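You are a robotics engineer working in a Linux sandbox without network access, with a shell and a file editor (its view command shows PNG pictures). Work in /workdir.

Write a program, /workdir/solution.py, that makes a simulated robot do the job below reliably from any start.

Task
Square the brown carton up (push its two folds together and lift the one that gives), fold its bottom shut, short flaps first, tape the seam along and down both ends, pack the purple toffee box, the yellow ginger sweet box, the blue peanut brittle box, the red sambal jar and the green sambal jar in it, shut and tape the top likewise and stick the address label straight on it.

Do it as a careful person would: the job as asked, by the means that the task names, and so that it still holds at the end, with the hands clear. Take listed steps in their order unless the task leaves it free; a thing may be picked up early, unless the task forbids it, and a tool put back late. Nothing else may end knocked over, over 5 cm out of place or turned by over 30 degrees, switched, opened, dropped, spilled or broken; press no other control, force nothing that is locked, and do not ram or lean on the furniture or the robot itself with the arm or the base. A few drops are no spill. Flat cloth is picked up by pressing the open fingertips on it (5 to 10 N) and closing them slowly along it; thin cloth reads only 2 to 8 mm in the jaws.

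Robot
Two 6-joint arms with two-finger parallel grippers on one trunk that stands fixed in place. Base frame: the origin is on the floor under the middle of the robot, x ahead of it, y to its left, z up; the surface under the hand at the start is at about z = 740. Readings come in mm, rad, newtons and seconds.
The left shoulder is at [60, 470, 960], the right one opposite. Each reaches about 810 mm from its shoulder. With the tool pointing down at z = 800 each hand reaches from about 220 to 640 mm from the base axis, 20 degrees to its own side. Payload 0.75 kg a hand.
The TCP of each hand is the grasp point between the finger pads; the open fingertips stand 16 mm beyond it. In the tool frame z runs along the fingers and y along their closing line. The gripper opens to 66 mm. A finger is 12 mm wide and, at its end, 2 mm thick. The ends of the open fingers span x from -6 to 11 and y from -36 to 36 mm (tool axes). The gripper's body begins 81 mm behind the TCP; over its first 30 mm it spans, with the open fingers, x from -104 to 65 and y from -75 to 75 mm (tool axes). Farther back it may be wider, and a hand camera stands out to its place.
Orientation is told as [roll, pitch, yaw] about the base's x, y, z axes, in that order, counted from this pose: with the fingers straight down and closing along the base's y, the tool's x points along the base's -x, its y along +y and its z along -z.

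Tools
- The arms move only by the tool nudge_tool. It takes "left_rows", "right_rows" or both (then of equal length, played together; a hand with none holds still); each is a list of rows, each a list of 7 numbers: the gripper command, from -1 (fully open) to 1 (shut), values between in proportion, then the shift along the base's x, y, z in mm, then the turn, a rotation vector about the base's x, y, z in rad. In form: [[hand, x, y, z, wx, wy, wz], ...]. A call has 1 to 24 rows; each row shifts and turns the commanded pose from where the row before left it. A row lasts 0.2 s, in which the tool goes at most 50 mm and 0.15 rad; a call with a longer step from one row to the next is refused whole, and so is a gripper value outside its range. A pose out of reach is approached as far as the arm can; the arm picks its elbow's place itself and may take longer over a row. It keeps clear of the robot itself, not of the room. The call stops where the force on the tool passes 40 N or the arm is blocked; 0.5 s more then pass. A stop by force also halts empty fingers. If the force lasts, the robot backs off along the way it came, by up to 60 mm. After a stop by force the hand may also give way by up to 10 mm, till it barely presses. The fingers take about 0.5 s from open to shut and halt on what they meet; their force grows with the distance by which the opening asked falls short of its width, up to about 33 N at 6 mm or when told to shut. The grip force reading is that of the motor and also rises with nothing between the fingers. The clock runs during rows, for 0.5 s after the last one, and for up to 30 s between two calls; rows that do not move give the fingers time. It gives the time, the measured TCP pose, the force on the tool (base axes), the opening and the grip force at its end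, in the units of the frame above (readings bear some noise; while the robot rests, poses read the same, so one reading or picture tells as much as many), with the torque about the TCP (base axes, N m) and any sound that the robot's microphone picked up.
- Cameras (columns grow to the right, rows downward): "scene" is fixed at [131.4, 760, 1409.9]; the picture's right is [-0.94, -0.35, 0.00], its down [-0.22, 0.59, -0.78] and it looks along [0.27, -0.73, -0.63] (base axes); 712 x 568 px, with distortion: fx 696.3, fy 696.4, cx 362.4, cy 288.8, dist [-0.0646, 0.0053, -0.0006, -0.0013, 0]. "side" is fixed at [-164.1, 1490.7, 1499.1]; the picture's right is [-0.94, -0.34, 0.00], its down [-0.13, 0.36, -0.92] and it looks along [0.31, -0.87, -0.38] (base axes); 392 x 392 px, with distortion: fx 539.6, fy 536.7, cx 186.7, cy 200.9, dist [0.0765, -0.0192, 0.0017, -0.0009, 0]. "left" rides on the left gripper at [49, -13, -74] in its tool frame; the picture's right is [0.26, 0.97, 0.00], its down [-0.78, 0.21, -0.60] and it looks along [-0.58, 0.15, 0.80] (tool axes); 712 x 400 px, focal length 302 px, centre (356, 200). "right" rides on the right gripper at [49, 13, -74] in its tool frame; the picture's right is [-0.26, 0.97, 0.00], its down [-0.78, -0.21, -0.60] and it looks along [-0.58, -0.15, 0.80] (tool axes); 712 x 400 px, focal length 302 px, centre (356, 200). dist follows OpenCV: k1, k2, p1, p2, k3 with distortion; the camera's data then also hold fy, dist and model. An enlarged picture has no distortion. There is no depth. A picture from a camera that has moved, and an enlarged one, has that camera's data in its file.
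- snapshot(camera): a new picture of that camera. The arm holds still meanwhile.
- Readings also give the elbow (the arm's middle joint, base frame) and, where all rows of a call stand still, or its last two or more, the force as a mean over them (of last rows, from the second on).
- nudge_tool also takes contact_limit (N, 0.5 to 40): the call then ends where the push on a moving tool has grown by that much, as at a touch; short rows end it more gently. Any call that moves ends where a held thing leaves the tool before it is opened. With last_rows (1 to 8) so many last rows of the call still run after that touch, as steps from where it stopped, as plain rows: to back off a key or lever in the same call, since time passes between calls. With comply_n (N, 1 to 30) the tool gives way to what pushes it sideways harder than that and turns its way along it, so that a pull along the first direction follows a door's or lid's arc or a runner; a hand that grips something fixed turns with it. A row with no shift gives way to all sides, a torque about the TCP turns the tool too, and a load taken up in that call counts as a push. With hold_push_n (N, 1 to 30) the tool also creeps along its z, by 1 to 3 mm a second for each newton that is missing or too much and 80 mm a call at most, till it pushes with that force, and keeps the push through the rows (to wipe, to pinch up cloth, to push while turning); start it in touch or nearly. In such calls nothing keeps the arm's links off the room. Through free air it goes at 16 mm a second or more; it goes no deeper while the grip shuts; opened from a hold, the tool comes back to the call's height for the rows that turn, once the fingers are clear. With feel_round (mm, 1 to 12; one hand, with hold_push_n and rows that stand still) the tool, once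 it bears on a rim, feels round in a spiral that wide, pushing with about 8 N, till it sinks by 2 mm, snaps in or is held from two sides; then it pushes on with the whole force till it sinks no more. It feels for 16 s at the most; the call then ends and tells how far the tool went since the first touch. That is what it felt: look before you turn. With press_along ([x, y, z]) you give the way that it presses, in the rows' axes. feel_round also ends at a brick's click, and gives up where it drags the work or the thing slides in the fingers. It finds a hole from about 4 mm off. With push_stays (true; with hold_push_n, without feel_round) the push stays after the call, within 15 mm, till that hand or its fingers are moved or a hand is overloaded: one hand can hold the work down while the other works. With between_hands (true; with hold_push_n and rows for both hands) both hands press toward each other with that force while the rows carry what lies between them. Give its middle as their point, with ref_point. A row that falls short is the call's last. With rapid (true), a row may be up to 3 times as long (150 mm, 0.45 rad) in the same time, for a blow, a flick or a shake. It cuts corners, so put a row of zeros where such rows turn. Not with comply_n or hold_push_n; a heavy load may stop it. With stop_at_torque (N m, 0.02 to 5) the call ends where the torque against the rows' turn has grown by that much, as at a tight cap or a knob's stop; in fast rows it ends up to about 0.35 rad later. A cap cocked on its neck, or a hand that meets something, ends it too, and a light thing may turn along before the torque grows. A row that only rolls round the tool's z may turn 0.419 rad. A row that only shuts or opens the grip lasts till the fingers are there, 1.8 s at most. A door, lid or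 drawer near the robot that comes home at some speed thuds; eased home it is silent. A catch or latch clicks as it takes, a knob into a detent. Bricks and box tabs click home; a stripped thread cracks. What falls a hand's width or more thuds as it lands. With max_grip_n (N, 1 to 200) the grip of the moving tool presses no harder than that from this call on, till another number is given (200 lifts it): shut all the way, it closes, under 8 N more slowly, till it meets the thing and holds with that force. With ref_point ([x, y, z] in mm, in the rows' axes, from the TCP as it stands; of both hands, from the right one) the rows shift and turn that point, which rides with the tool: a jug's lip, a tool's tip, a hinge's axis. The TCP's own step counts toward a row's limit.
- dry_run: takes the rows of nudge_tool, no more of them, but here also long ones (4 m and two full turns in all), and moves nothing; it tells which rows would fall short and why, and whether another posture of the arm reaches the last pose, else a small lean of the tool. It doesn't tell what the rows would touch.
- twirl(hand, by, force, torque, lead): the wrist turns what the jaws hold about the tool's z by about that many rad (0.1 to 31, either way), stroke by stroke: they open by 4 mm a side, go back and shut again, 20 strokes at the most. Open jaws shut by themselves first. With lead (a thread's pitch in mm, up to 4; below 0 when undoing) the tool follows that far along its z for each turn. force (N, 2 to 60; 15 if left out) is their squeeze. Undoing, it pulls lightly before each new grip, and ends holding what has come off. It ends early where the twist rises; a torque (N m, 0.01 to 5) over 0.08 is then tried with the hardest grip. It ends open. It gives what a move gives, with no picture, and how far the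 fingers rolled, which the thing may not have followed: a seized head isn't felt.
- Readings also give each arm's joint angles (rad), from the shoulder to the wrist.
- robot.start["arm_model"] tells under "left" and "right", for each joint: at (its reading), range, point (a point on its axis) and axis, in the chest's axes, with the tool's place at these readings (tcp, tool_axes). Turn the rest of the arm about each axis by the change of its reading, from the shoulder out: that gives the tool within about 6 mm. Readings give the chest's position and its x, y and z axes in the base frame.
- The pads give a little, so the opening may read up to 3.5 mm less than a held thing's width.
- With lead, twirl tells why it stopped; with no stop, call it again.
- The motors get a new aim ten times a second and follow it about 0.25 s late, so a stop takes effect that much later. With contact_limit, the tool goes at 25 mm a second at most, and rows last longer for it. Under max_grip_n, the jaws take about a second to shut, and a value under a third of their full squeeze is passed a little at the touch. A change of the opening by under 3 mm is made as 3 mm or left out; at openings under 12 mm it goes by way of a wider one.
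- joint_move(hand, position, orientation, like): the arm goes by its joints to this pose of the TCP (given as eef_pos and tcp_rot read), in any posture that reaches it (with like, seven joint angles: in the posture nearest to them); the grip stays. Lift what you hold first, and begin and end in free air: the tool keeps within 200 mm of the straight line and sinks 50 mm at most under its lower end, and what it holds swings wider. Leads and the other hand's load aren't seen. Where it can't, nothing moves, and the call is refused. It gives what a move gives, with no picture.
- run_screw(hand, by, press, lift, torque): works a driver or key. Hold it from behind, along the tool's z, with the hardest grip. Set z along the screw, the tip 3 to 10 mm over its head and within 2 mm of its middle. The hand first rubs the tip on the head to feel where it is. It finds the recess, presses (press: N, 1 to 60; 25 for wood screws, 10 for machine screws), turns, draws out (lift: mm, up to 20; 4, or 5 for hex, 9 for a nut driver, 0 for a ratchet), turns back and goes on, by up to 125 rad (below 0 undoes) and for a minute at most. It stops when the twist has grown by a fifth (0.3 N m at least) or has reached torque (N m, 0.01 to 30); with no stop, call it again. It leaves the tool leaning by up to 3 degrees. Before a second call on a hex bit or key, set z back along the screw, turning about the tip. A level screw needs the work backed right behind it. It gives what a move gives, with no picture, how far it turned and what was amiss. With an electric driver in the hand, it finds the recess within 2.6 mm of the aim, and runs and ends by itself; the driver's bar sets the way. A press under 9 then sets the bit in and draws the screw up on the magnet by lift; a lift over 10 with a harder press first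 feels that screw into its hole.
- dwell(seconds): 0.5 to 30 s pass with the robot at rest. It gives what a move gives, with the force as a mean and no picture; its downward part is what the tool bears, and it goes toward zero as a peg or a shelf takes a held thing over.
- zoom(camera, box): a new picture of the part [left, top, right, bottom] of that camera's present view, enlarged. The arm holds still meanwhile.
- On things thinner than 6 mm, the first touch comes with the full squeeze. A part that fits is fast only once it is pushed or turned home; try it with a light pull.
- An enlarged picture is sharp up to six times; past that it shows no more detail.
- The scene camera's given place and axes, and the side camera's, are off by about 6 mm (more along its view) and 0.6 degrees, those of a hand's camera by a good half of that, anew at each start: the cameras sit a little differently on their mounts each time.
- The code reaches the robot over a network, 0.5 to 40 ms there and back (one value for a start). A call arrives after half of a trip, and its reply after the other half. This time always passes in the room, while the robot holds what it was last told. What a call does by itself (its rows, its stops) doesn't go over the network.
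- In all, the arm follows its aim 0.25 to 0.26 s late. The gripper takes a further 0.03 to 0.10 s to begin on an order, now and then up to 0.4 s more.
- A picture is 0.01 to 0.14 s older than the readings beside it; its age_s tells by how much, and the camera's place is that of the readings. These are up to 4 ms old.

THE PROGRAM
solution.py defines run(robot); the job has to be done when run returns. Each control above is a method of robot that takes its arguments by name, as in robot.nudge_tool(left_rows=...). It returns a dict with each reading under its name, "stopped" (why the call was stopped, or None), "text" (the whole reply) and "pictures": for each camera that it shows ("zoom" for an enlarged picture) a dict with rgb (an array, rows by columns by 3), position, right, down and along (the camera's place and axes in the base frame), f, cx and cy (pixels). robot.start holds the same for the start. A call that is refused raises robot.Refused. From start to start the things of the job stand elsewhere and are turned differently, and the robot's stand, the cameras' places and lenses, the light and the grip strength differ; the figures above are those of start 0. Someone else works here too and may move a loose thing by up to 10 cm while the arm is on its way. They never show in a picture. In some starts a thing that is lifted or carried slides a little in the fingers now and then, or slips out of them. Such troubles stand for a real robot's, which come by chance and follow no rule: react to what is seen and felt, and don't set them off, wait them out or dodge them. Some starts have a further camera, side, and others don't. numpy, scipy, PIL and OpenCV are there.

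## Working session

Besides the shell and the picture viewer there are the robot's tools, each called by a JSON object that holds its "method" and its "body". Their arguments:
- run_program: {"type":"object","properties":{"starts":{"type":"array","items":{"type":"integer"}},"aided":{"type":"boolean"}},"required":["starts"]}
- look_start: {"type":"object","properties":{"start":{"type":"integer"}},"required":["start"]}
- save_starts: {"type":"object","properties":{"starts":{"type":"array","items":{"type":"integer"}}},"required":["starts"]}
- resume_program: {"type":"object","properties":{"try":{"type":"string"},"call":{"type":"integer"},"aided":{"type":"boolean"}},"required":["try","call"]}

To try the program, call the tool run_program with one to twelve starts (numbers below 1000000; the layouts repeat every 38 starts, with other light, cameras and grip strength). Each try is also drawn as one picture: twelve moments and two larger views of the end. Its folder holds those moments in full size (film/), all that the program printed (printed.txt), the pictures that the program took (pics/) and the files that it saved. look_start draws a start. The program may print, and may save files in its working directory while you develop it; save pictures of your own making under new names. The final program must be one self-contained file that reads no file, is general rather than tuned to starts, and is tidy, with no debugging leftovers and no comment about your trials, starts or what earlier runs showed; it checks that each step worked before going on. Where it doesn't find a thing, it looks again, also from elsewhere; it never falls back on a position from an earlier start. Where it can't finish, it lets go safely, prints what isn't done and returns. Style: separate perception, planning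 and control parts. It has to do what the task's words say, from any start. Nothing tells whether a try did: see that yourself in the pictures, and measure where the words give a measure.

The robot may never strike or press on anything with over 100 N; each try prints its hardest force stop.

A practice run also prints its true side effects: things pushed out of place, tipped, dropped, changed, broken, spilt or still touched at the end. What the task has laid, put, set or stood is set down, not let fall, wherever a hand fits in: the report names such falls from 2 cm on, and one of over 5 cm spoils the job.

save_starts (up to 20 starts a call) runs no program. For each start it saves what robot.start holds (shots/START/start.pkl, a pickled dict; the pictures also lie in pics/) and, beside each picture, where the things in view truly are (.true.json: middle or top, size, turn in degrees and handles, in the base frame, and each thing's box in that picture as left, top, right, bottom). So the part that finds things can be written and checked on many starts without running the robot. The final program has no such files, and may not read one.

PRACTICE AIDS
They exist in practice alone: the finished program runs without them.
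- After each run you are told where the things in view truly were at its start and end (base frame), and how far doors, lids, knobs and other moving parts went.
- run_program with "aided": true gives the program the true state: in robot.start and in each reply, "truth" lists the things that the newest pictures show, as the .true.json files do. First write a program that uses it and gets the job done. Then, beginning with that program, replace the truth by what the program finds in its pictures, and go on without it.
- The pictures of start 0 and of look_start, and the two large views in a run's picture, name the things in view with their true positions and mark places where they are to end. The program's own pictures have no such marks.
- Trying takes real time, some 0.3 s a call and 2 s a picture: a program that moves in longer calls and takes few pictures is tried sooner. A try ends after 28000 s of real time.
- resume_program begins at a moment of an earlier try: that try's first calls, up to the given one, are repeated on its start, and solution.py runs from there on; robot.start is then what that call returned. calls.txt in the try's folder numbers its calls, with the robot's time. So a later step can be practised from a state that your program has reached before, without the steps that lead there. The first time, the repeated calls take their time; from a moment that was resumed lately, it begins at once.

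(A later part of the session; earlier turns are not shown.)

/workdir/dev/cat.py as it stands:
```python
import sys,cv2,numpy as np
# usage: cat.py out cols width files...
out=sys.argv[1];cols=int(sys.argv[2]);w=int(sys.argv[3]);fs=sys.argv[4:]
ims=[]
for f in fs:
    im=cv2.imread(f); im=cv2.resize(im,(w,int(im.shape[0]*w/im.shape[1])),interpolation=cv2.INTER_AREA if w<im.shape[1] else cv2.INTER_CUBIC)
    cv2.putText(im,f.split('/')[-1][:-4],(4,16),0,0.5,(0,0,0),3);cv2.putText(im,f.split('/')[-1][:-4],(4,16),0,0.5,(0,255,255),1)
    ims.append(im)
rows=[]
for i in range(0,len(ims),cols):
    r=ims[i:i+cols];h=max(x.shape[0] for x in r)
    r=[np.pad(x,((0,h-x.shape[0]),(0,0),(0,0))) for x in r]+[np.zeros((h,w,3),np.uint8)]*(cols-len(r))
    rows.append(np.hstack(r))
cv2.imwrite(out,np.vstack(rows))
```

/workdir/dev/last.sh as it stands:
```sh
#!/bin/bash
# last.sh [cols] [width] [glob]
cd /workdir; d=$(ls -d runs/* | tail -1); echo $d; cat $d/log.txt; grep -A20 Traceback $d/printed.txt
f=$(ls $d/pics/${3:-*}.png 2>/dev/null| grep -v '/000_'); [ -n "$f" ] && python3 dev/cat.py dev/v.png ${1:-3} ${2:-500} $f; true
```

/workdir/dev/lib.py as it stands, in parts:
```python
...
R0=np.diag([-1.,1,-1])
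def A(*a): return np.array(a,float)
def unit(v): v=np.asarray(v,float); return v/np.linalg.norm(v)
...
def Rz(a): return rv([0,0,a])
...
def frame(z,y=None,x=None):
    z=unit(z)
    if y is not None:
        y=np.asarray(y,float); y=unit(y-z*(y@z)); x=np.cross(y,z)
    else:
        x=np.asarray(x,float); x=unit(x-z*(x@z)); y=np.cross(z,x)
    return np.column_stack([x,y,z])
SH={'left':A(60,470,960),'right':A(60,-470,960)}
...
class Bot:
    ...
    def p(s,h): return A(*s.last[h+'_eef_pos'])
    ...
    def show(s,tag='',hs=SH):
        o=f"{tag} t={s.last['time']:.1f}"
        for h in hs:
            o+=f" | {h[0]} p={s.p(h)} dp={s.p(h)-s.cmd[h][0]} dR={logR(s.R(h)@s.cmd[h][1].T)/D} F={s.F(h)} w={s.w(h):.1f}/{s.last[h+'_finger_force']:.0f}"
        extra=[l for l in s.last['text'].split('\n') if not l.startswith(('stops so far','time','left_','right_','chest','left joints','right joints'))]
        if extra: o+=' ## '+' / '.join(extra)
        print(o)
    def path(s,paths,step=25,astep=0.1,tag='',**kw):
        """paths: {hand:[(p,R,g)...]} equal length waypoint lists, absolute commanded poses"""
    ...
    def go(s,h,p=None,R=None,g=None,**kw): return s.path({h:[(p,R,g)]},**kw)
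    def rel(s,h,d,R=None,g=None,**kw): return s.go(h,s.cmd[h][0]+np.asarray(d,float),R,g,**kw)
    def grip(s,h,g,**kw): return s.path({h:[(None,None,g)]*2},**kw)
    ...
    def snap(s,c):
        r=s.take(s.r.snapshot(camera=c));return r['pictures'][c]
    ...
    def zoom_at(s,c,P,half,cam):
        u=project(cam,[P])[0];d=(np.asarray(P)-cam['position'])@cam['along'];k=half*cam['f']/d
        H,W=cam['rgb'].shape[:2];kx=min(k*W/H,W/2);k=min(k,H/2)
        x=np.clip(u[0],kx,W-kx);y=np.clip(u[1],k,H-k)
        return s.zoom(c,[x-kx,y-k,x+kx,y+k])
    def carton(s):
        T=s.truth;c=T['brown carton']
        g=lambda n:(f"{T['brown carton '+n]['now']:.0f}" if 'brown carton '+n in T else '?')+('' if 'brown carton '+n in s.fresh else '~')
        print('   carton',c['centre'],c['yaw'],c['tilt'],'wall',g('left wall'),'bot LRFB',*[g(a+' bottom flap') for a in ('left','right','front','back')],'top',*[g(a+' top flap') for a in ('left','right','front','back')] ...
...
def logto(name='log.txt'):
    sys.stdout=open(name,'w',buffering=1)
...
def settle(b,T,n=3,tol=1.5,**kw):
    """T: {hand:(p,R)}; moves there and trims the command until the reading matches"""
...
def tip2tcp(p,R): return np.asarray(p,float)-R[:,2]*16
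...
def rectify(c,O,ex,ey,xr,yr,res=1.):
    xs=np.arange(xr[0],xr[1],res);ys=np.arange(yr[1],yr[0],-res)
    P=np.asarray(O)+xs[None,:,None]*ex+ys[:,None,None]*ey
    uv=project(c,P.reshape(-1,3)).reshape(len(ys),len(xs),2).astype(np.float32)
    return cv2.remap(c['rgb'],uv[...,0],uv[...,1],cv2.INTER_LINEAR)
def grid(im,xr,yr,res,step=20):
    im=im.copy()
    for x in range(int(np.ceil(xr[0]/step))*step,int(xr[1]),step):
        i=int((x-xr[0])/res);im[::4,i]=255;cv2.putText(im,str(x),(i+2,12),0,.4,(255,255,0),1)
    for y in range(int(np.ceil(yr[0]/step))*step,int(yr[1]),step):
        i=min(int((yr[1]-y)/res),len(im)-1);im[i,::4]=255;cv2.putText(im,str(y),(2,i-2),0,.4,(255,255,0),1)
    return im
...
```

View /workdir/dev/v.png

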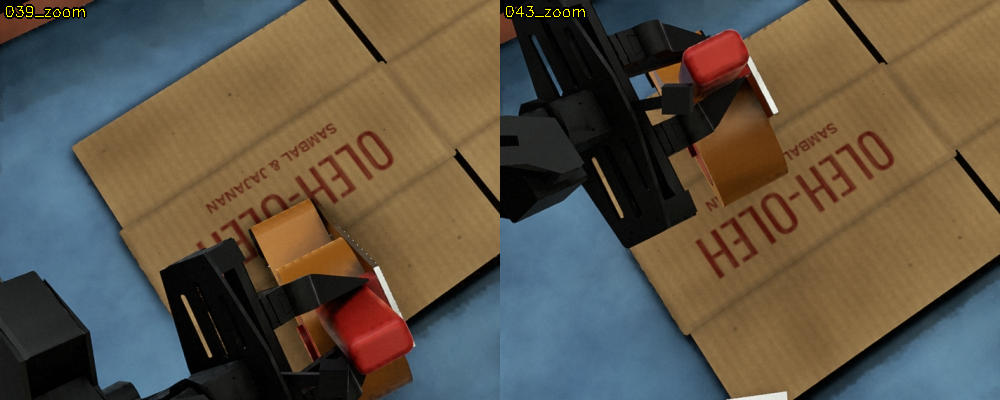

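```bash
cd /workdir; python3 - <<'E'
s=open('dev/lib.py').read()
s=s.replace("o+=' ## '+' / '.join(extra)","o+=' ## '+' / '.join(extra).replace('the force on the tool changed by as much as was asked; the commanded pose now lies on the row\\'s line, as far along as the tool got','TOUCH').replace(' (the readings are from after the stop); the commanded pose is now the measured one','')")
open('dev/lib.py','w').write(s)
E
cat > solution.py <<'E'
import sys;sys.path.insert(0,'/workdir/dev')
from lib import *
def run(robot):
    logto()
    b=Bot(robot);cam=robot.start['pictures']['scene']
    c=b.truth['brown carton'];C=A(*c['centre']);u=Rz(c['yaw']*D)@A(1,0,0);v=np.cross(Z,u)
    RL=frame(-Z+u*1.1,x=-u)
    def RR(e): return frame(-Z*np.sin(e*D)-u*np.cos(e*D),x=-v)
    print(RR(30)[:,1])
    sg=-np.sign(RR(30)[2,1])
    def tcp(P,e,s): return P-RR(e)@A(2,33*sg,16-s),RR(e)
    L=C-u*135;L[2]=749;Rr=C+u*310;Rr[2]=747
    b.quiet=True
    settle(b,{'left':(tip2tcp(L+Z*40,RL),RL),'right':tcp(Rr+Z*40,30,0)},n=1)
    b.path({h:[(b.cmd[h][0]-Z*30,None)] for h in SH})
    b.quiet=False
    for h in SH: b.rel(h,-Z*30,contact_limit=4)
    def pic(): b.zoom_at('scene',C+u*60+Z*60,230,cam);b.carton()
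    b.path({'left':[(b.cmd['left'][0]+u*22,None)],'right':[(b.cmd['right'][0]-u*45+Z*1,None)]},step=5);b.carton();b.snap('right')
    P0=b.cmd['right'][0]+RR(30)@A(2,33*sg,16-30)
    print(P0,(P0-C)@u)
    P0=P0-u*0
    b.go('right',*tcp(P0+Z*15,58,30));b.carton()
    def arc(th,sq):
        t=th*D;p=P0-u*170*(1-np.cos(t))-u*sq;p[2]=P0[2]-12+170*np.sin(t);return p
    for th,sq in ((15,25),(25,30),(35,30),(45,28),(60,22),(75,18)):
        b.go('right',*tcp(arc(th,sq),58,30),step=8);b.carton()
    pic();b.snap('right')
    b.path({'right':[(None,None)]*4},hold_push_n=12,press_along=[0,0,-1]);b.carton()
    b.rel('left',-u*20+Z*10);b.carton();b.rel('left',-u*130+Z*120);b.carton();pic()
E
```

```text
(no output)
```

{"method": "run_program", "body": {"starts": [3], "aided": true}}

```text
start 3: the program ran to its end; ended at 26 s after 20 calls; force stops 0; side effects: none; picture: runs/014_start3/film.png
truly, at the start (base frame, mm): brown carton middle [414.0, -7.0, 742.0], turned -85.0 degrees; purple toffee box middle [335.0, 192.0, 756.0], turned -92.0 degrees; brown carton inside top [370.0, -11.0, 828.0], turned -85.0 degrees; yellow ginger sweet box middle [447.0, 317.0, 755.0], turned -151.0 degrees; blue peanut brittle box middle [524.0, 213.0, 757.0], turned 12.0 degrees; red sambal jar middle [260.0, 163.0, 770.0], turned -19.0 degrees; green sambal jar middle [258.0, 315.0, 770.0], turned 127.0 degrees; address label middle [623.0, -304.0, 815.0], turned -113.0 degrees; brown carton front bottom flap middle [321.0, -16.0, 742.0], turned to 0.0 degrees (shut 90.0, open 0.0); brown carton left bottom flap middle [321.0, 20.0, 749.0], turned to 0.0 degrees (shut 90.0, open 0.0); brown carton back bottom flap middle [337.0, -185.0, 752.0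], turned to 0.0 degrees (shut 90.0, open 0.0); brown carton left wall middle [411.0, 28.0, 749.0], turned to 2.0 degrees (shut 90.0, open 0.0); brown carton back wall middle [430.0, -176.0, 752.0], turned to 178.0 degrees (shut 90.0, open 0.0); brown carton right bottom flap middle [344.0, -219.0, 745.0], turned to -0.0 degrees (shut 90.0, open 0.0); brown carton right wall middle [433.0, -211.0, 745.0], turned to 2.0 degrees (shut 90.0, open 0.0); brown carton front top flap middle [507.0, 2.0, 742.0], turned to 0.0 degrees (shut 90.0, open 0.0)
truly, at the end (base frame, mm): brown carton middle [413.0, 25.0, 742.0], turned -85.0 degrees; purple toffee box middle [334.0, 194.0, 756.0], turned -92.0 degrees; brown carton inside top [368.0, 21.0, 828.0], turned -85.0 degrees; yellow ginger sweet box middle [447.0, 317.0, 755.0], turned -151.0 degrees; blue peanut brittle box middle [524.0, 213.0, 757.0], turned 12.0 degrees; red sambal jar middle [260.0, 163.0, 770.0], turned -19.0 degrees; green sambal jar middle [258.0, 315.0, 770.0], turned 127.0 degrees; address label middle [623.0, -304.0, 815.0], turned -113.0 degrees; brown carton back wall middle [428.0, -144.0, 752.0], turned to 178.0 degrees (shut 90.0, open 0.0); brown carton right wall middle [432.0, -179.0, 745.0], turned to 2.0 degrees (shut 90.0, open 0.0); brown carton back bottom flap middle [335.0, -152.0, 752.0], turned to 0.0 degrees (shut 90.0, open 0.0); brown carton back top flap middle [522.0, -135.0, 752.0], turned to 0.0 degrees (shut 90.0, open 0.0); brown carton right bottom flap middle [342.0, -187.0, 745.0], turned to -0.0 degrees (shut 90.0, open 0.0); brown carton right top flap middle [521.0, -171.0, 745.0], turned to -0.0 degrees (shut 90.0, open 0.0); brown carton front bottom flap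 middle [319.0, 17.0, 742.0], turned to 0.0 degrees (shut 90.0, open 0.0); brown carton front top flap middle [506.0, 34.0, 742.0], turned to 0.0 degrees (shut 90.0, open 0.0)
truly, parts that move: brown carton front bottom flap turns from 90 (shut) to 0 (open) degrees: 0 at the start, 0 to 0 on the way, 0 at the end; brown carton left bottom flap turns from 90 (shut) to 0 (open) degrees: 0 at the start, 0 to 0 on the way, 0 at the end; brown carton back bottom flap turns from 90 (shut) to 0 (open) degrees: 0 at the start, 0 to 0 on the way, 0 at the end; brown carton left wall turns from 90 (shut) to 0 (open) degrees: 2 at the start, 2 to 2 on the way, 2 at the end; brown carton back wall turns from 90 (shut) to 0 (open) degrees: 178 at the start, 178 to 178 on the way, 178 at the end; brown carton right bottom flap turns from 90 (shut) to 0 (open) degrees: -0 at the start, -0 to -0 on the way, -0 at the end; brown carton right wall turns from 90 (shut) to 0 (open) degrees: 2 at the start, 2 to 2 on the way, 2 at the end; brown carton front top flap turns from 90 (shut) to 0 (open) degrees: 0 at the start, 0 to 0 on the way, 0 at the end
```

```bash
/workdir/dev/last.sh 2 500
```

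```text
runs/014_start3
[-0.   0.5  0.9]
 t=6.7 | l p=[408.  140.6 771.5] dp=[ 1.1  2.9 31.6] dR=[-0.8  1.6  0.2] F=[ 1.2 -0.2  1.1] w=65.7/0 ## stopped in row 1 (left hand): TOUCH
 t=8.2 | r p=[ 439.4 -312.4  784.9] dp=[-7.7  2.  25.2] dR=[ 1.6  1.2 -0.7] F=[-1.6 -0.3  4. ] w=65.0/0 ## stopped in row 2 (right hand): TOUCH
 t=10.7 | l p=[409.6 121.9 772.7] dp=[-0.3  3.2  1.2] dR=[-0.1 -0.1 -0. ] F=[-2.3  0.9  1.6] w=66.0/0 | r p=[ 440.3 -272.5  785.8] dp=[ 4.8 -4.9 -0.1] dR=[-0.6 -0.6 -0.6] F=[ 1.3 -2.5  0.9] w=66.0/0
   carton [413.0, 12.0, 742.0] -84.0 0 wall 2 bot LRFB 0 -0 0~ 0 top 0 -0 0~ ?~
[ 436.  -296.3  764.3] 290.0759723159917
 t=12.6 | r p=[ 431.5 -264.   776.6] dp=[-3.4 -3.2 -8.3] dR=[-0.9  1.1  0.3] F=[ 0.6 -0.6 -2.2] w=66.0/0
   carton [413.0, 13.0, 742.0] -85.0 0 wall 2 bot LRFB 0 -0 0~ 0 top 0 -0 0~ ?~
 t=14.1 | r p=[ 429.2 -234.4  792.8] dp=[-3.  -4.3 -9.1] dR=[-1.1  0.8  0.5] F=[ 0.2  0.1 -1.4] w=66.0/0
   carton [413.0, 25.0, 742.0] -85.0 0 wall 2 bot LRFB 0 -0 0~ 0 top 0 -0 0~ ?~
 t=15.4 | r p=[ 429.5 -219.9  819.7] dp=[ -1.4  -4.8 -10.1] dR=[-1.1  0.8  0.4] F=[ 0.1 -0.2 -2.1] w=66.0/0
   carton [413.0, 25.0, 742.0] -85.0 0 wall 2 bot LRFB 0 -0 0~ 0 top 0 -0 0~ ?~
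 t=16.8 | r p=[ 429.6 -205.1  844.2] dp=[  0.   -4.8 -11.2] dR=[-1.2  0.9  0.4] F=[-0.3  0.2 -1.8] w=66.0/0
   carton [413.0, 25.0, 742.0] -85.0 0 wall 2 bot LRFB 0 -0 0~ 0 top 0 -0~ 0 ?~
 t=18.1 | r p=[ 428.  -187.9  866.7] dp=[ -0.1  -4.6 -11.4] dR=[-1.4  0.9  0.5] F=[-0.2 -0.5 -1.4] w=66.0/0
   carton [413.0, 25.0, 742.0] -85.0 0 wall 2 bot LRFB 0 -0 0~ 0 top 0 -0~ 0 ?~
 t=19.6 | r p=[ 426.4 -158.8  892.7] dp=[  0.8  -4.6 -12.5] dR=[-1.5  1.   0.5] F=[-0.2  0.5 -1.5] w=66.0/0
   carton [413.0, 25.0, 742.0] -85.0 0 wall 2 bot LRFB 0 -0~ 0 0 top 0 -0~ 0 ?~
 t=21.3 | r p=[ 425.5 -121.6  920.1] dp=[ 3.2 -4.2 -2. ] dR=[-1.  -0.3  0.5] F=[-1.2 -2.3  0.3] w=66.0/0
   carton [413.0, 25.0, 742.0] -85.0 0 wall 2 bot LRFB 0 -0~ 0 0 top 0 -0~ 0 ?~
   carton [413.0, 25.0, 742.0] -85.0 0 wall 2 bot LRFB 0 -0~ 0 0 top 0 -0~ 0 ?~
 t=22.7 | r p=[ 428.1 -120.1  904.5] dp=[  5.8  -2.7 -17.6] dR=[-0.7 -0.8  0.3] F=[0.2 0.4 0.9] w=66.0/0
   carton [413.0, 25.0, 742.0] -85.0 0 wall 2 bot LRFB 0 -0~ 0 0 top 0 -0~ 0 ?~
 t=23.4 | l p=[407.9 137.8 775.9] dp=[-0.3 -0.8 -5.6] dR=[0.2 0.6 0.1] F=[ 2.4 -1.2 -2.5] w=66.0/0
   carton [413.0, 25.0, 742.0] -85.0 0 wall 2 bot LRFB 0 -0~ 0 0 top 0 -0~ 0 ?~
 t=25.6 | l p=[399.9 264.4 901.1] dp=[ 3.1 -3.7 -0.4] dR=[-0.3 -0.1 -0.1] F=[ 1.6 -0.2 -1.1] w=66.0/0
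   carton [413.0, 25.0, 742.0] -85.0 0 wall 2~ bot LRFB 0~ -0 0 0 top 0~ -0 0 0
   carton [413.0, 25.0, 742.0] -85.0 0 wall 2~ bot LRFB 0~ -0 0 0 top 0~ -0 0 0
```

View /workdir/dev/v.png

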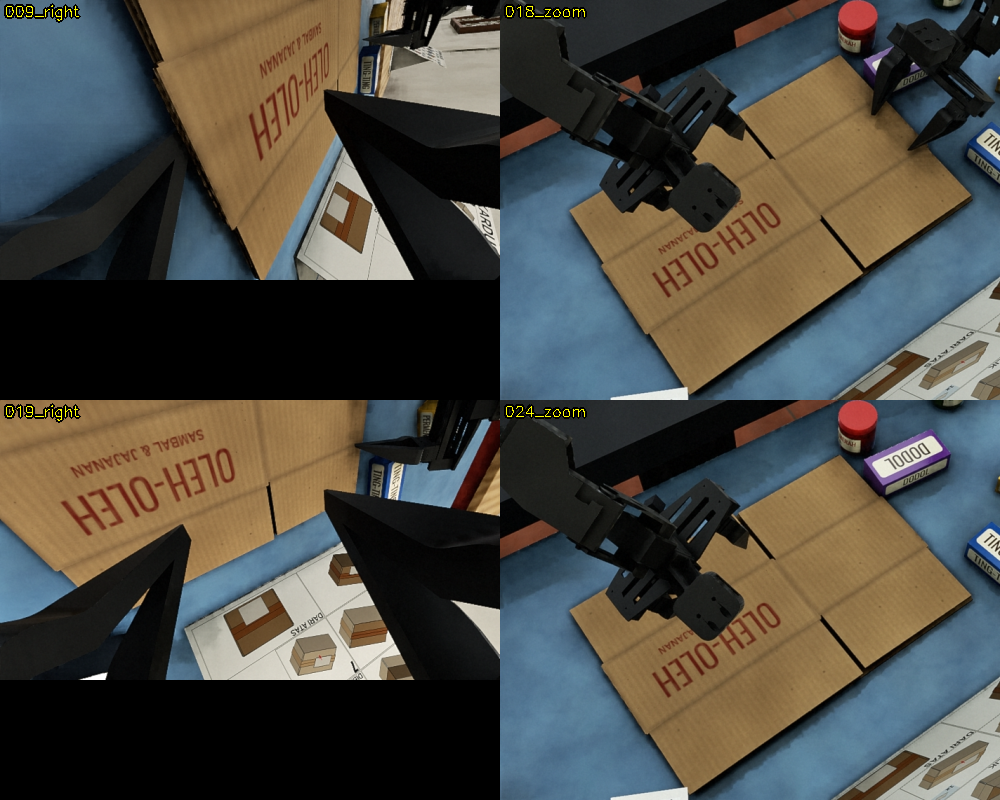

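```bash
cd /workdir; cat > solution.py <<'E'
import sys;sys.path.insert(0,'/workdir/dev')
from lib import *
import pickle
def run(robot):
    logto()
    b=Bot(robot);cam=robot.start['pictures']['scene'];h='right';out=[]
    b.go('left',A(300,400,1050),R0)
    P=A(450,-100,950);d=unit(cam['position']-P)
    z=unit(np.cross(d,A(1,0,0)));z*=np.sign(z[1])
    for R,g in ((frame(z,x=-d),-1),(frame(z,x=-d),1),(frame(z,y=d),1)):
        b.go(h,P,R,g);b.grip(h,g);c=b.zoom_at('scene',P-z*90,140,cam);out.append((c,b.p(h),b.R(h)))
    pickle.dump(out,open('o.pkl','wb'))
E
```

```text
(no output)
```

{"method": "run_program", "body": {"starts": [3], "aided": true}}

```text
start 3: the program ran to its end; ended at 15 s after 10 calls; force stops 0; side effects: none; picture: runs/015_start3/film.png
truly, at the start (base frame, mm): brown carton middle [414.0, -7.0, 742.0], turned -85.0 degrees; purple toffee box middle [335.0, 192.0, 756.0], turned -92.0 degrees; brown carton inside top [370.0, -11.0, 828.0], turned -85.0 degrees; yellow ginger sweet box middle [447.0, 317.0, 755.0], turned -151.0 degrees; blue peanut brittle box middle [524.0, 213.0, 757.0], turned 12.0 degrees; red sambal jar middle [260.0, 163.0, 770.0], turned -19.0 degrees; green sambal jar middle [258.0, 315.0, 770.0], turned 127.0 degrees; address label middle [623.0, -304.0, 815.0], turned -113.0 degrees; brown carton front bottom flap middle [321.0, -16.0, 742.0], turned to 0.0 degrees (shut 90.0, open 0.0); brown carton left bottom flap middle [321.0, 20.0, 749.0], turned to 0.0 degrees (shut 90.0, open 0.0); brown carton back bottom flap middle [337.0, -185.0, 752.0], turned to 0.0 degrees (shut 90.0, open 0.0); brown carton left wall middle [411.0, 28.0, 749.0], turned to 2.0 degrees (shut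 90.0, open 0.0); brown carton back wall middle [430.0, -176.0, 752.0], turned to 178.0 degrees (shut 90.0, open 0.0); brown carton right bottom flap middle [344.0, -219.0, 745.0], turned to -0.0 degrees (shut 90.0, open 0.0); brown carton right wall middle [433.0, -211.0, 745.0], turned to 2.0 degrees (shut 90.0, open 0.0); brown carton front top flap middle [507.0, 2.0, 742.0], turned to 0.0 degrees (shut 90.0, open 0.0)
truly, at the end (base frame, mm): brown carton middle [414.0, -7.0, 742.0], turned -85.0 degrees; purple toffee box middle [335.0, 192.0, 756.0], turned -92.0 degrees; brown carton inside top [370.0, -11.0, 828.0], turned -85.0 degrees; yellow ginger sweet box middle [447.0, 317.0, 755.0], turned -151.0 degrees; blue peanut brittle box middle [524.0, 213.0, 757.0], turned 12.0 degrees; red sambal jar middle [260.0, 163.0, 770.0], turned -19.0 degrees; green sambal jar middle [258.0, 315.0, 770.0], turned 127.0 degrees; address label middle [623.0, -304.0, 815.0], turned -113.0 degrees; brown carton back wall middle [430.0, -176.0, 752.0], turned to 178.0 degrees (shut 90.0, open 0.0); brown carton back top flap middle [524.0, -167.0, 752.0], turned to 0.0 degrees (shut 90.0, open 0.0); brown carton left wall middle [411.0, 28.0, 749.0], turned to 2.0 degrees (shut 90.0, open 0.0); brown carton right wall middle [433.0, -211.0, 745.0], turned to 2.0 degrees (shut 90.0, open 0.0); brown carton front top flap middle [507.0, 2.0, 742.0], turned to 0.0 degrees (shut 90.0, open 0.0); brown carton back bottom flap middle [337.0, -185.0, 752.0], turned to 0.0 degrees (shut 90.0, open 0.0); brown carton front bottom flap middle [321.0, -16.0, 742.0], turned to 0.0 degrees (shut 90.0, open 0.0); brown carton left top flap middle [500.0, 37.0, 749.0], turned to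 0.0 degrees (shut 90.0, open 0.0)
truly, parts that move: brown carton front bottom flap turns from 90 (shut) to 0 (open) degrees: 0 at the start, 0 to 0 on the way, 0 at the end; brown carton left bottom flap turns from 90 (shut) to 0 (open) degrees: 0 at the start, 0 to 0 on the way, 0 at the end; brown carton back bottom flap turns from 90 (shut) to 0 (open) degrees: 0 at the start, 0 to 0 on the way, 0 at the end; brown carton left wall turns from 90 (shut) to 0 (open) degrees: 2 at the start, 2 to 2 on the way, 2 at the end; brown carton back wall turns from 90 (shut) to 0 (open) degrees: 178 at the start, 178 to 178 on the way, 178 at the end; brown carton right bottom flap turns from 90 (shut) to 0 (open) degrees: -0 at the start, -0 to -0 on the way, -0 at the end; brown carton right wall turns from 90 (shut) to 0 (open) degrees: 2 at the start, 2 to 2 on the way, 2 at the end; brown carton front top flap turns from 90 (shut) to 0 (open) degrees: 0 at the start, 0 to 0 on the way, 0 at the end
```

```bash
cd /workdir; dev/last.sh; python3 - <<'E'
import sys;sys.path.insert(0,'dev')
from lib import *
import glob,pickle
d=sorted(glob.glob('runs/*'))[-1]
ims=[]
for i,(c,p,R) in enumerate(pickle.load(open(d+'/o.pkl','rb'))):
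    xr=(-220,40);yr=(-120,120)
    im=rectify(c,p,R[:,2],R[:,1] if i<2 else R[:,0],xr,yr,.5)
    im=(255*(im/255.)**.55).astype(np.uint8)
    ims.append(grid(im,xr,yr,.5))
cv2.imwrite('dev/v.png',np.hstack(ims)[:,:,::-1])
E
```

```text
runs/015_start3
 t=2.4 | l p=[ 302.3  397.5 1053.8] dp=[ 2.3 -2.5  3.8] dR=[-0.5 -0.3 -0. ] F=[ 1.1 -0.8  0.6] w=66.0/0
 t=7.1 | r p=[445.8 -99.8 952.1] dp=[-4.2  0.2  2.1] dR=[0.2 1.3 0.7] F=[-2.3 -1.5  0.2] w=66.0/0
 t=8.0 | r p=[445.8 -99.8 952.3] dp=[-4.2  0.2  2.3] dR=[0.3 1.2 0.7] F=[-2.3 -0.6  2.1] w=66.0/0
 t=9.6 | r p=[447.1 -99.2 952.3] dp=[-2.9  0.8  2.3] dR=[0.6 1.  0.7] F=[-1.4 -0.5  1.7] w=0.0/20
 t=10.5 | r p=[447.2 -99.2 952.3] dp=[-2.8  0.8  2.3] dR=[0.6 1.  0.7] F=[-1.4 -0.7  2.1] w=0.0/20
 t=14.3 | r p=[ 449.9 -100.7  944.8] dp=[-0.1 -0.7 -5.2] dR=[-0.6  1.6 -1.3] F=[ 1.7 -0.2 -1. ] w=0.0/21
 t=15.2 | r p=[ 449.9 -100.6  944.8] dp=[-0.1 -0.6 -5.2] dR=[-0.6  1.8 -1.3] F=[ 2.8  2.2 -2.6] w=0.0/21
```

View /workdir/dev/v.png

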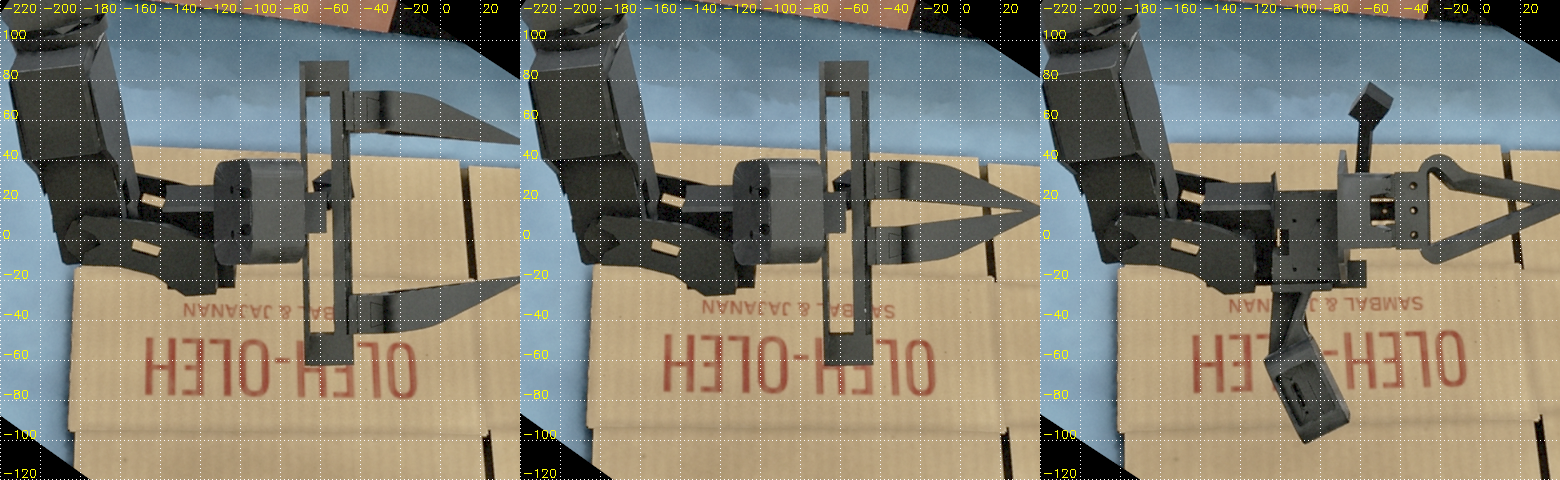

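```bash
cd /workdir; ls; ls dev runs; cat dev/lib.py; cat dev/last.sh
```

```text
dev
pics
runs
shots
solution.py
start0
dev:
__pycache__
cat.py
last.sh
lib.py
m0.png
m1.png
m2.png
m3.png
mont.py
tab.py
v.png
v2.png

runs:
002_start1
004_start6
005_start7
006_start7
007_start0
008_start3
009_start3
010_start3
011_start3
012_start3
013_start3
014_start3
015_start3
import numpy as np, cv2, json, os
from scipy.spatial.transform import Rotation as Rot
np.set_printoptions(precision=1,suppress=True,linewidth=160)
R0=np.diag([-1.,1,-1])
def A(*a): return np.array(a,float)
def unit(v): v=np.asarray(v,float); return v/np.linalg.norm(v)
def rv(v): return Rot.from_rotvec(np.asarray(v,float)).as_matrix()
def logR(R): return Rot.from_matrix(R).as_rotvec()
def Rx(a): return rv([a,0,0])
def Ry(a): return rv([0,a,0])
def Rz(a): return rv([0,0,a])
D=np.pi/180
def rpy2R(r): return Rot.from_euler('xyz',r).as_matrix()@R0
def R2rpy(R): return Rot.from_matrix(R@R0).as_euler('xyz')
def frame(z,y=None,x=None):
    z=unit(z)
    if y is not None:
        y=np.asarray(y,float); y=unit(y-z*(y@z)); x=np.cross(y,z)
    else:
        x=np.asarray(x,float); x=unit(x-z*(x@z)); y=np.cross(z,x)
    return np.column_stack([x,y,z])
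SH={'left':A(60,470,960),'right':A(60,-470,960)}
SG={'left':-1,'right':1}
LU,LF,LT,OFF=305.9,300.,199.8,0.1965
LO=A(-3.054,-1.815,0.035,-3.054,-1.8326,-3.054);HI=A(3.054,1.2217,3.107,3.054,2.199,3.054)
def q6(q): q=np.asarray(q,float); return q[[0,1,3,4,5,6]] if len(q)==7 else q
def fk(h,q,full=False):
    q=q6(q);s=SG[h]
    R1=Rz(s*q[0]);R2=R1@Ry(q[1]);e=SH[h]+R2@Ry(OFF)@A(0,0,LU)
    R3=R2@Ry(q[2]);w=e+R3@A(0,0,LF)
    R4=R3@Rz(s*q[3]);R5=R4@Ry(q[4]);R6=R5@Rz(s*q[5])
    p=w+R6@A(0,0,LT)
    if full: return p,R6,e,w,(R1,R2,R3,R4,R5)
    return p,R6
def ik(h,p,R):
    s=SG[h];w=p-R[:,2]*LT-SH[h]
    az=np.arctan2(w[1],w[0]);r=np.hypot(w[0],w[1]);d=np.linalg.norm(w)
    if d>LU+LF-0.01 or d<20: return []
    a=np.arctan2(r,w[2])-np.arccos((LU**2+d*d-LF**2)/(2*LU*d))
    b=np.arctan2(r-LU*np.sin(a),w[2]-LU*np.cos(a))
    if b<a: b+=2*np.pi
    q1=a-OFF;q2=b-q1
    M=(Rz(az)@Ry(b)).T@R
    out=[]
    for sg in (1,-1):
        q4=sg*np.arccos(np.clip(M[2,2],-1,1));q3=np.arctan2(sg*M[1,2],sg*M[0,2]);q5=np.arctan2(sg*M[2,1],-sg*M[2,0])
        out.append(A(s*az,q1,q2,s*q3,q4,s*q5))
    return out
def margin(q): return np.minimum(q-LO,HI-q).min()
class Bot:
    def __init__(s,robot,quiet=False):
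        s.r=robot;s.last=robot.start;s.truth={};s.take(robot.start);s.quiet=quiet
        s.g={h:float(np.clip(1-2*s.w(h)/66,-1,1)) for h in SH}
        for h in SH:
            if s.last[h+'_finger_force']>3: s.g[h]=1.
        s.cmd={h:(s.p(h),s.R(h)) for h in SH}
        s.n=0
    def take(s,r):
        if 'left_eef_pos' in r: s.last=r
        for t in r.get('truth',[]): s.truth[t['name']]=t
        s.fresh={t['name'] for t in r.get('truth',[])}
        return r
    def p(s,h): return A(*s.last[h+'_eef_pos'])
    def R(s,h): return rpy2R(s.last[h+'_tcp_rot'])
    def q(s,h): return q6(s.last[h+'_joint angles'])
    def F(s,h): return A(*s.last[h+'_contact_force'])
    def w(s,h): return s.last[h+'_grip_width']
    def show(s,tag='',hs=SH):
        o=f"{tag} t={s.last['time']:.1f}"
        for h in hs:
            o+=f" | {h[0]} p={s.p(h)} dp={s.p(h)-s.cmd[h][0]} dR={logR(s.R(h)@s.cmd[h][1].T)/D} F={s.F(h)} w={s.w(h):.1f}/{s.last[h+'_finger_force']:.0f}"
        extra=[l for l in s.last['text'].split('\n') if not l.startswith(('stops so far','time','left_','right_','chest','left joints','right joints'))]
        if extra: o+=' ## '+' / '.join(extra).replace('the force on the tool changed by as much as was asked; the commanded pose now lies on the row\'s line, as far along as the tool got','TOUCH').replace(' (the readings are from after the stop); the commanded pose is now the measured one','')
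        print(o)
    def path(s,paths,step=25,astep=0.1,tag='',**kw):
        """paths: {hand:[(p,R,g)...]} equal length waypoint lists, absolute commanded poses"""
        n=len(next(iter(paths.values())));rows={h:[] for h in paths};cur=dict(s.cmd);poses={h:[] for h in paths}
        for i in range(n):
            k=1;seg={}
            for h in paths:
                w=paths[h][i];p=cur[h][0] if w[0] is None else np.asarray(w[0],float);R=cur[h][1] if w[1] is None else w[1]
                if len(w)>2 and w[2] is not None: s.g[h]=w[2]
                seg[h]=(p-cur[h][0],logR(R@cur[h][1].T),p,R)
                k=max(k,int(np.ceil(np.linalg.norm(seg[h][0])/step-1e-6)),int(np.ceil(np.linalg.norm(seg[h][1])/astep-1e-6)))
            for h in paths:
                for j in range(k):
                    rows[h].append([float(s.g[h])]+list(seg[h][0]/k)+list(seg[h][1]/k))
                    poses[h].append((cur[h][0]+seg[h][0]*(j+1)/k,rv(seg[h][1]*(j+1)/k)@cur[h][1]))
                cur[h]=seg[h][2:]
        N=len(next(iter(rows.values())))
        for a in range(0,N,24):
            r=s.take(s.r.nudge_tool(**{h+'_rows':[[float(x) for x in y] for y in rows[h][a:a+24]] for h in rows},**kw))
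            for h in rows: s.cmd[h]=poses[h][min(a+24,N)-1]
            if r['stopped']:
                if not s.quiet: s.show(tag,paths)
                for h in rows: s.cmd[h]=(s.p(h),s.R(h))
                return r
        if not s.quiet: s.show(tag,paths)
        return r
    def go(s,h,p=None,R=None,g=None,**kw): return s.path({h:[(p,R,g)]},**kw)
    def rel(s,h,d,R=None,g=None,**kw): return s.go(h,s.cmd[h][0]+np.asarray(d,float),R,g,**kw)
    def grip(s,h,g,**kw): return s.path({h:[(None,None,g)]*2},**kw)
    def jm(s,h,p,R,like=None):
        kw={}
        if like is not None: kw['like']=[float(x) for x in np.insert(like,2,0)]
        r=s.take(s.r.joint_move(hand=h,position=[float(x) for x in p],orientation=[float(x) for x in R2rpy(R)],**kw));s.cmd[h]=(np.asarray(p,float),R)
        if not s.quiet: s.show('jm',[h])
        return r
    def snap(s,c):
        r=s.take(s.r.snapshot(camera=c));return r['pictures'][c]
    def zoom(s,c,box):
        r=s.take(s.r.zoom(camera=c,box=[float(b) for b in box]));return r['pictures']['zoom']
    def zoom_at(s,c,P,half,cam):
        u=project(cam,[P])[0];d=(np.asarray(P)-cam['position'])@cam['along'];k=half*cam['f']/d
        H,W=cam['rgb'].shape[:2];kx=min(k*W/H,W/2);k=min(k,H/2)
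        x=np.clip(u[0],kx,W-kx);y=np.clip(u[1],k,H-k)
        return s.zoom(c,[x-kx,y-k,x+kx,y+k])
    def carton(s):
        T=s.truth;c=T['brown carton']
        g=lambda n:(f"{T['brown carton '+n]['now']:.0f}" if 'brown carton '+n in T else '?')+('' if 'brown carton '+n in s.fresh else '~')
        print('   carton',c['centre'],c['yaw'],c['tilt'],'wall',g('left wall'),'bot LRFB',*[g(a+' bottom flap') for a in ('left','right','front','back')],'top',*[g(a+' top flap') for a in ('left','right','front','back')])
def project(c,P):
    P=np.asarray(P,float)-c['position'];x=P@c['right'];y=P@c['down'];z=P@c['along'];x=x/z;y=y/z
    if c.get('dist') is not None:
        k1,k2,p1,p2,k3=c['dist'];r2=x*x+y*y;k=1+k1*r2+k2*r2*r2+k3*r2**3
        x,y=x*k+2*p1*x*y+p2*(r2+2*x*x),y*k+p1*(r2+2*y*y)+2*p2*x*y
    return np.stack([c['cx']+c['f']*x,c['cy']+c.get('fy',c['f'])*y],-1)
def rays(c,uv):
    uv=np.asarray(uv,float).reshape(-1,2);K=np.array([[c['f'],0,c['cx']],[0,c.get('fy',c['f']),c['cy']],[0,0,1]])
    xy=cv2.undistortPoints(uv[:,None],K,np.asarray(c['dist'],float) if c.get('dist') is not None else None)[:,0]
    return xy[:,:1]*c['right']+xy[:,1:]*c['down']+c['along']
def onplane(c,uv,z):
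    d=rays(c,uv);return c['position']+d*((z-c['position'][2])/d[:,2])[:,None]
def loadpic(f):
    c={k:(np.array(v) if isinstance(v,list) else v) for k,v in json.load(open(f[:-4]+'.json')).items()};c['rgb']=cv2.imread(f)[:,:,::-1].copy();return c
CAMP={'left':A(49,-13,-74),'right':A(49,13,-74)}
def _cr(r,a):
    a=unit(a);r=A(*r);r=unit(r-a*(r@a));return np.column_stack([r,np.cross(a,r),a])
CAMR={'left':_cr([0.258,0.966,0],[-0.577,0.153,0.802]),'right':_cr([-0.258,0.966,0],[-0.577,-0.153,0.802])}
def look_pose(h,target,R,dist,px=(356,110)):
    d=R@CAMR[h]@unit([(px[0]-356)/301.5,(px[1]-200)/301.5,1])
    return np.asarray(target,float)-d*dist-R@CAMP[h]
import sys
def logto(name='log.txt'):
    sys.stdout=open(name,'w',buffering=1)
def jac(h,q):
    p,R,e,w,Rs=fk(h,q,True);s=SG[h]
    ax=[A(0,0,s),Rs[0][:,1],Rs[0][:,1],s*Rs[2][:,2],Rs[3][:,1],s*R[:,2]];pt=[SH[h],SH[h],e,w,w,w]
    return np.array([np.r_[np.cross(a,p-o)/1000,a] for a,o in zip(ax,pt)]).T
def settle(b,T,n=3,tol=1.5,**kw):
    """T: {hand:(p,R)}; moves there and trims the command until the reading matches"""
    b.path({h:[T[h]] for h in T},**kw)
    for i in range(n):
        P={}
        for h,(p,R) in T.items():
            e=p-b.p(h);a=logR(R@b.R(h).T)
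            if np.linalg.norm(e)>tol or np.linalg.norm(a)>.02: P[h]=[(b.cmd[h][0]+e*.9,rv(a*.8)@b.cmd[h][1])]
        if not P: break
        b.path(P,**kw)
def tip2tcp(p,R): return np.asarray(p,float)-R[:,2]*16
Z=A(0,0,1)
def rectify(c,O,ex,ey,xr,yr,res=1.):
    xs=np.arange(xr[0],xr[1],res);ys=np.arange(yr[1],yr[0],-res)
    P=np.asarray(O)+xs[None,:,None]*ex+ys[:,None,None]*ey
    uv=project(c,P.reshape(-1,3)).reshape(len(ys),len(xs),2).astype(np.float32)
    return cv2.remap(c['rgb'],uv[...,0],uv[...,1],cv2.INTER_LINEAR)
def grid(im,xr,yr,res,step=20):
    im=im.copy()
    for x in range(int(np.ceil(xr[0]/step))*step,int(xr[1]),step):
        i=int((x-xr[0])/res);im[::4,i]=255;cv2.putText(im,str(x),(i+2,12),0,.4,(255,255,0),1)
    for y in range(int(np.ceil(yr[0]/step))*step,int(yr[1]),step):
        i=min(int((yr[1]-y)/res),len(im)-1);im[i,::4]=255;cv2.putText(im,str(y),(2,i-2),0,.4,(255,255,0),1)
    return im
def tr(b,n):
    t=b.truth.get(n)
    print('   ',n,'' if n in b.fresh else '(stale)',{k:v for k,v in t.items() if k not in('name',)} if t else None)
def about(b,h,P,w,**kw):
    """turn the commanded pose about world point P"""
    n=max(1,int(np.ceil(np.linalg.norm(w)/.05)));p,R=b.cmd[h]
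    return b.path({h:[(P+rv(w*k/n)@(p-P),rv(w*k/n)@R) for k in range(1,n+1)]},**kw)
#!/bin/bash
# last.sh [cols] [width] [glob]
cd /workdir; d=$(ls -d runs/* | tail -1); echo $d; cat $d/log.txt; grep -A20 Traceback $d/printed.txt
f=$(ls $d/pics/${3:-*}.png 2>/dev/null| grep -v '/000_'); [ -n "$f" ] && python3 dev/cat.py dev/v.png ${1:-3} ${2:-500} $f; true
```

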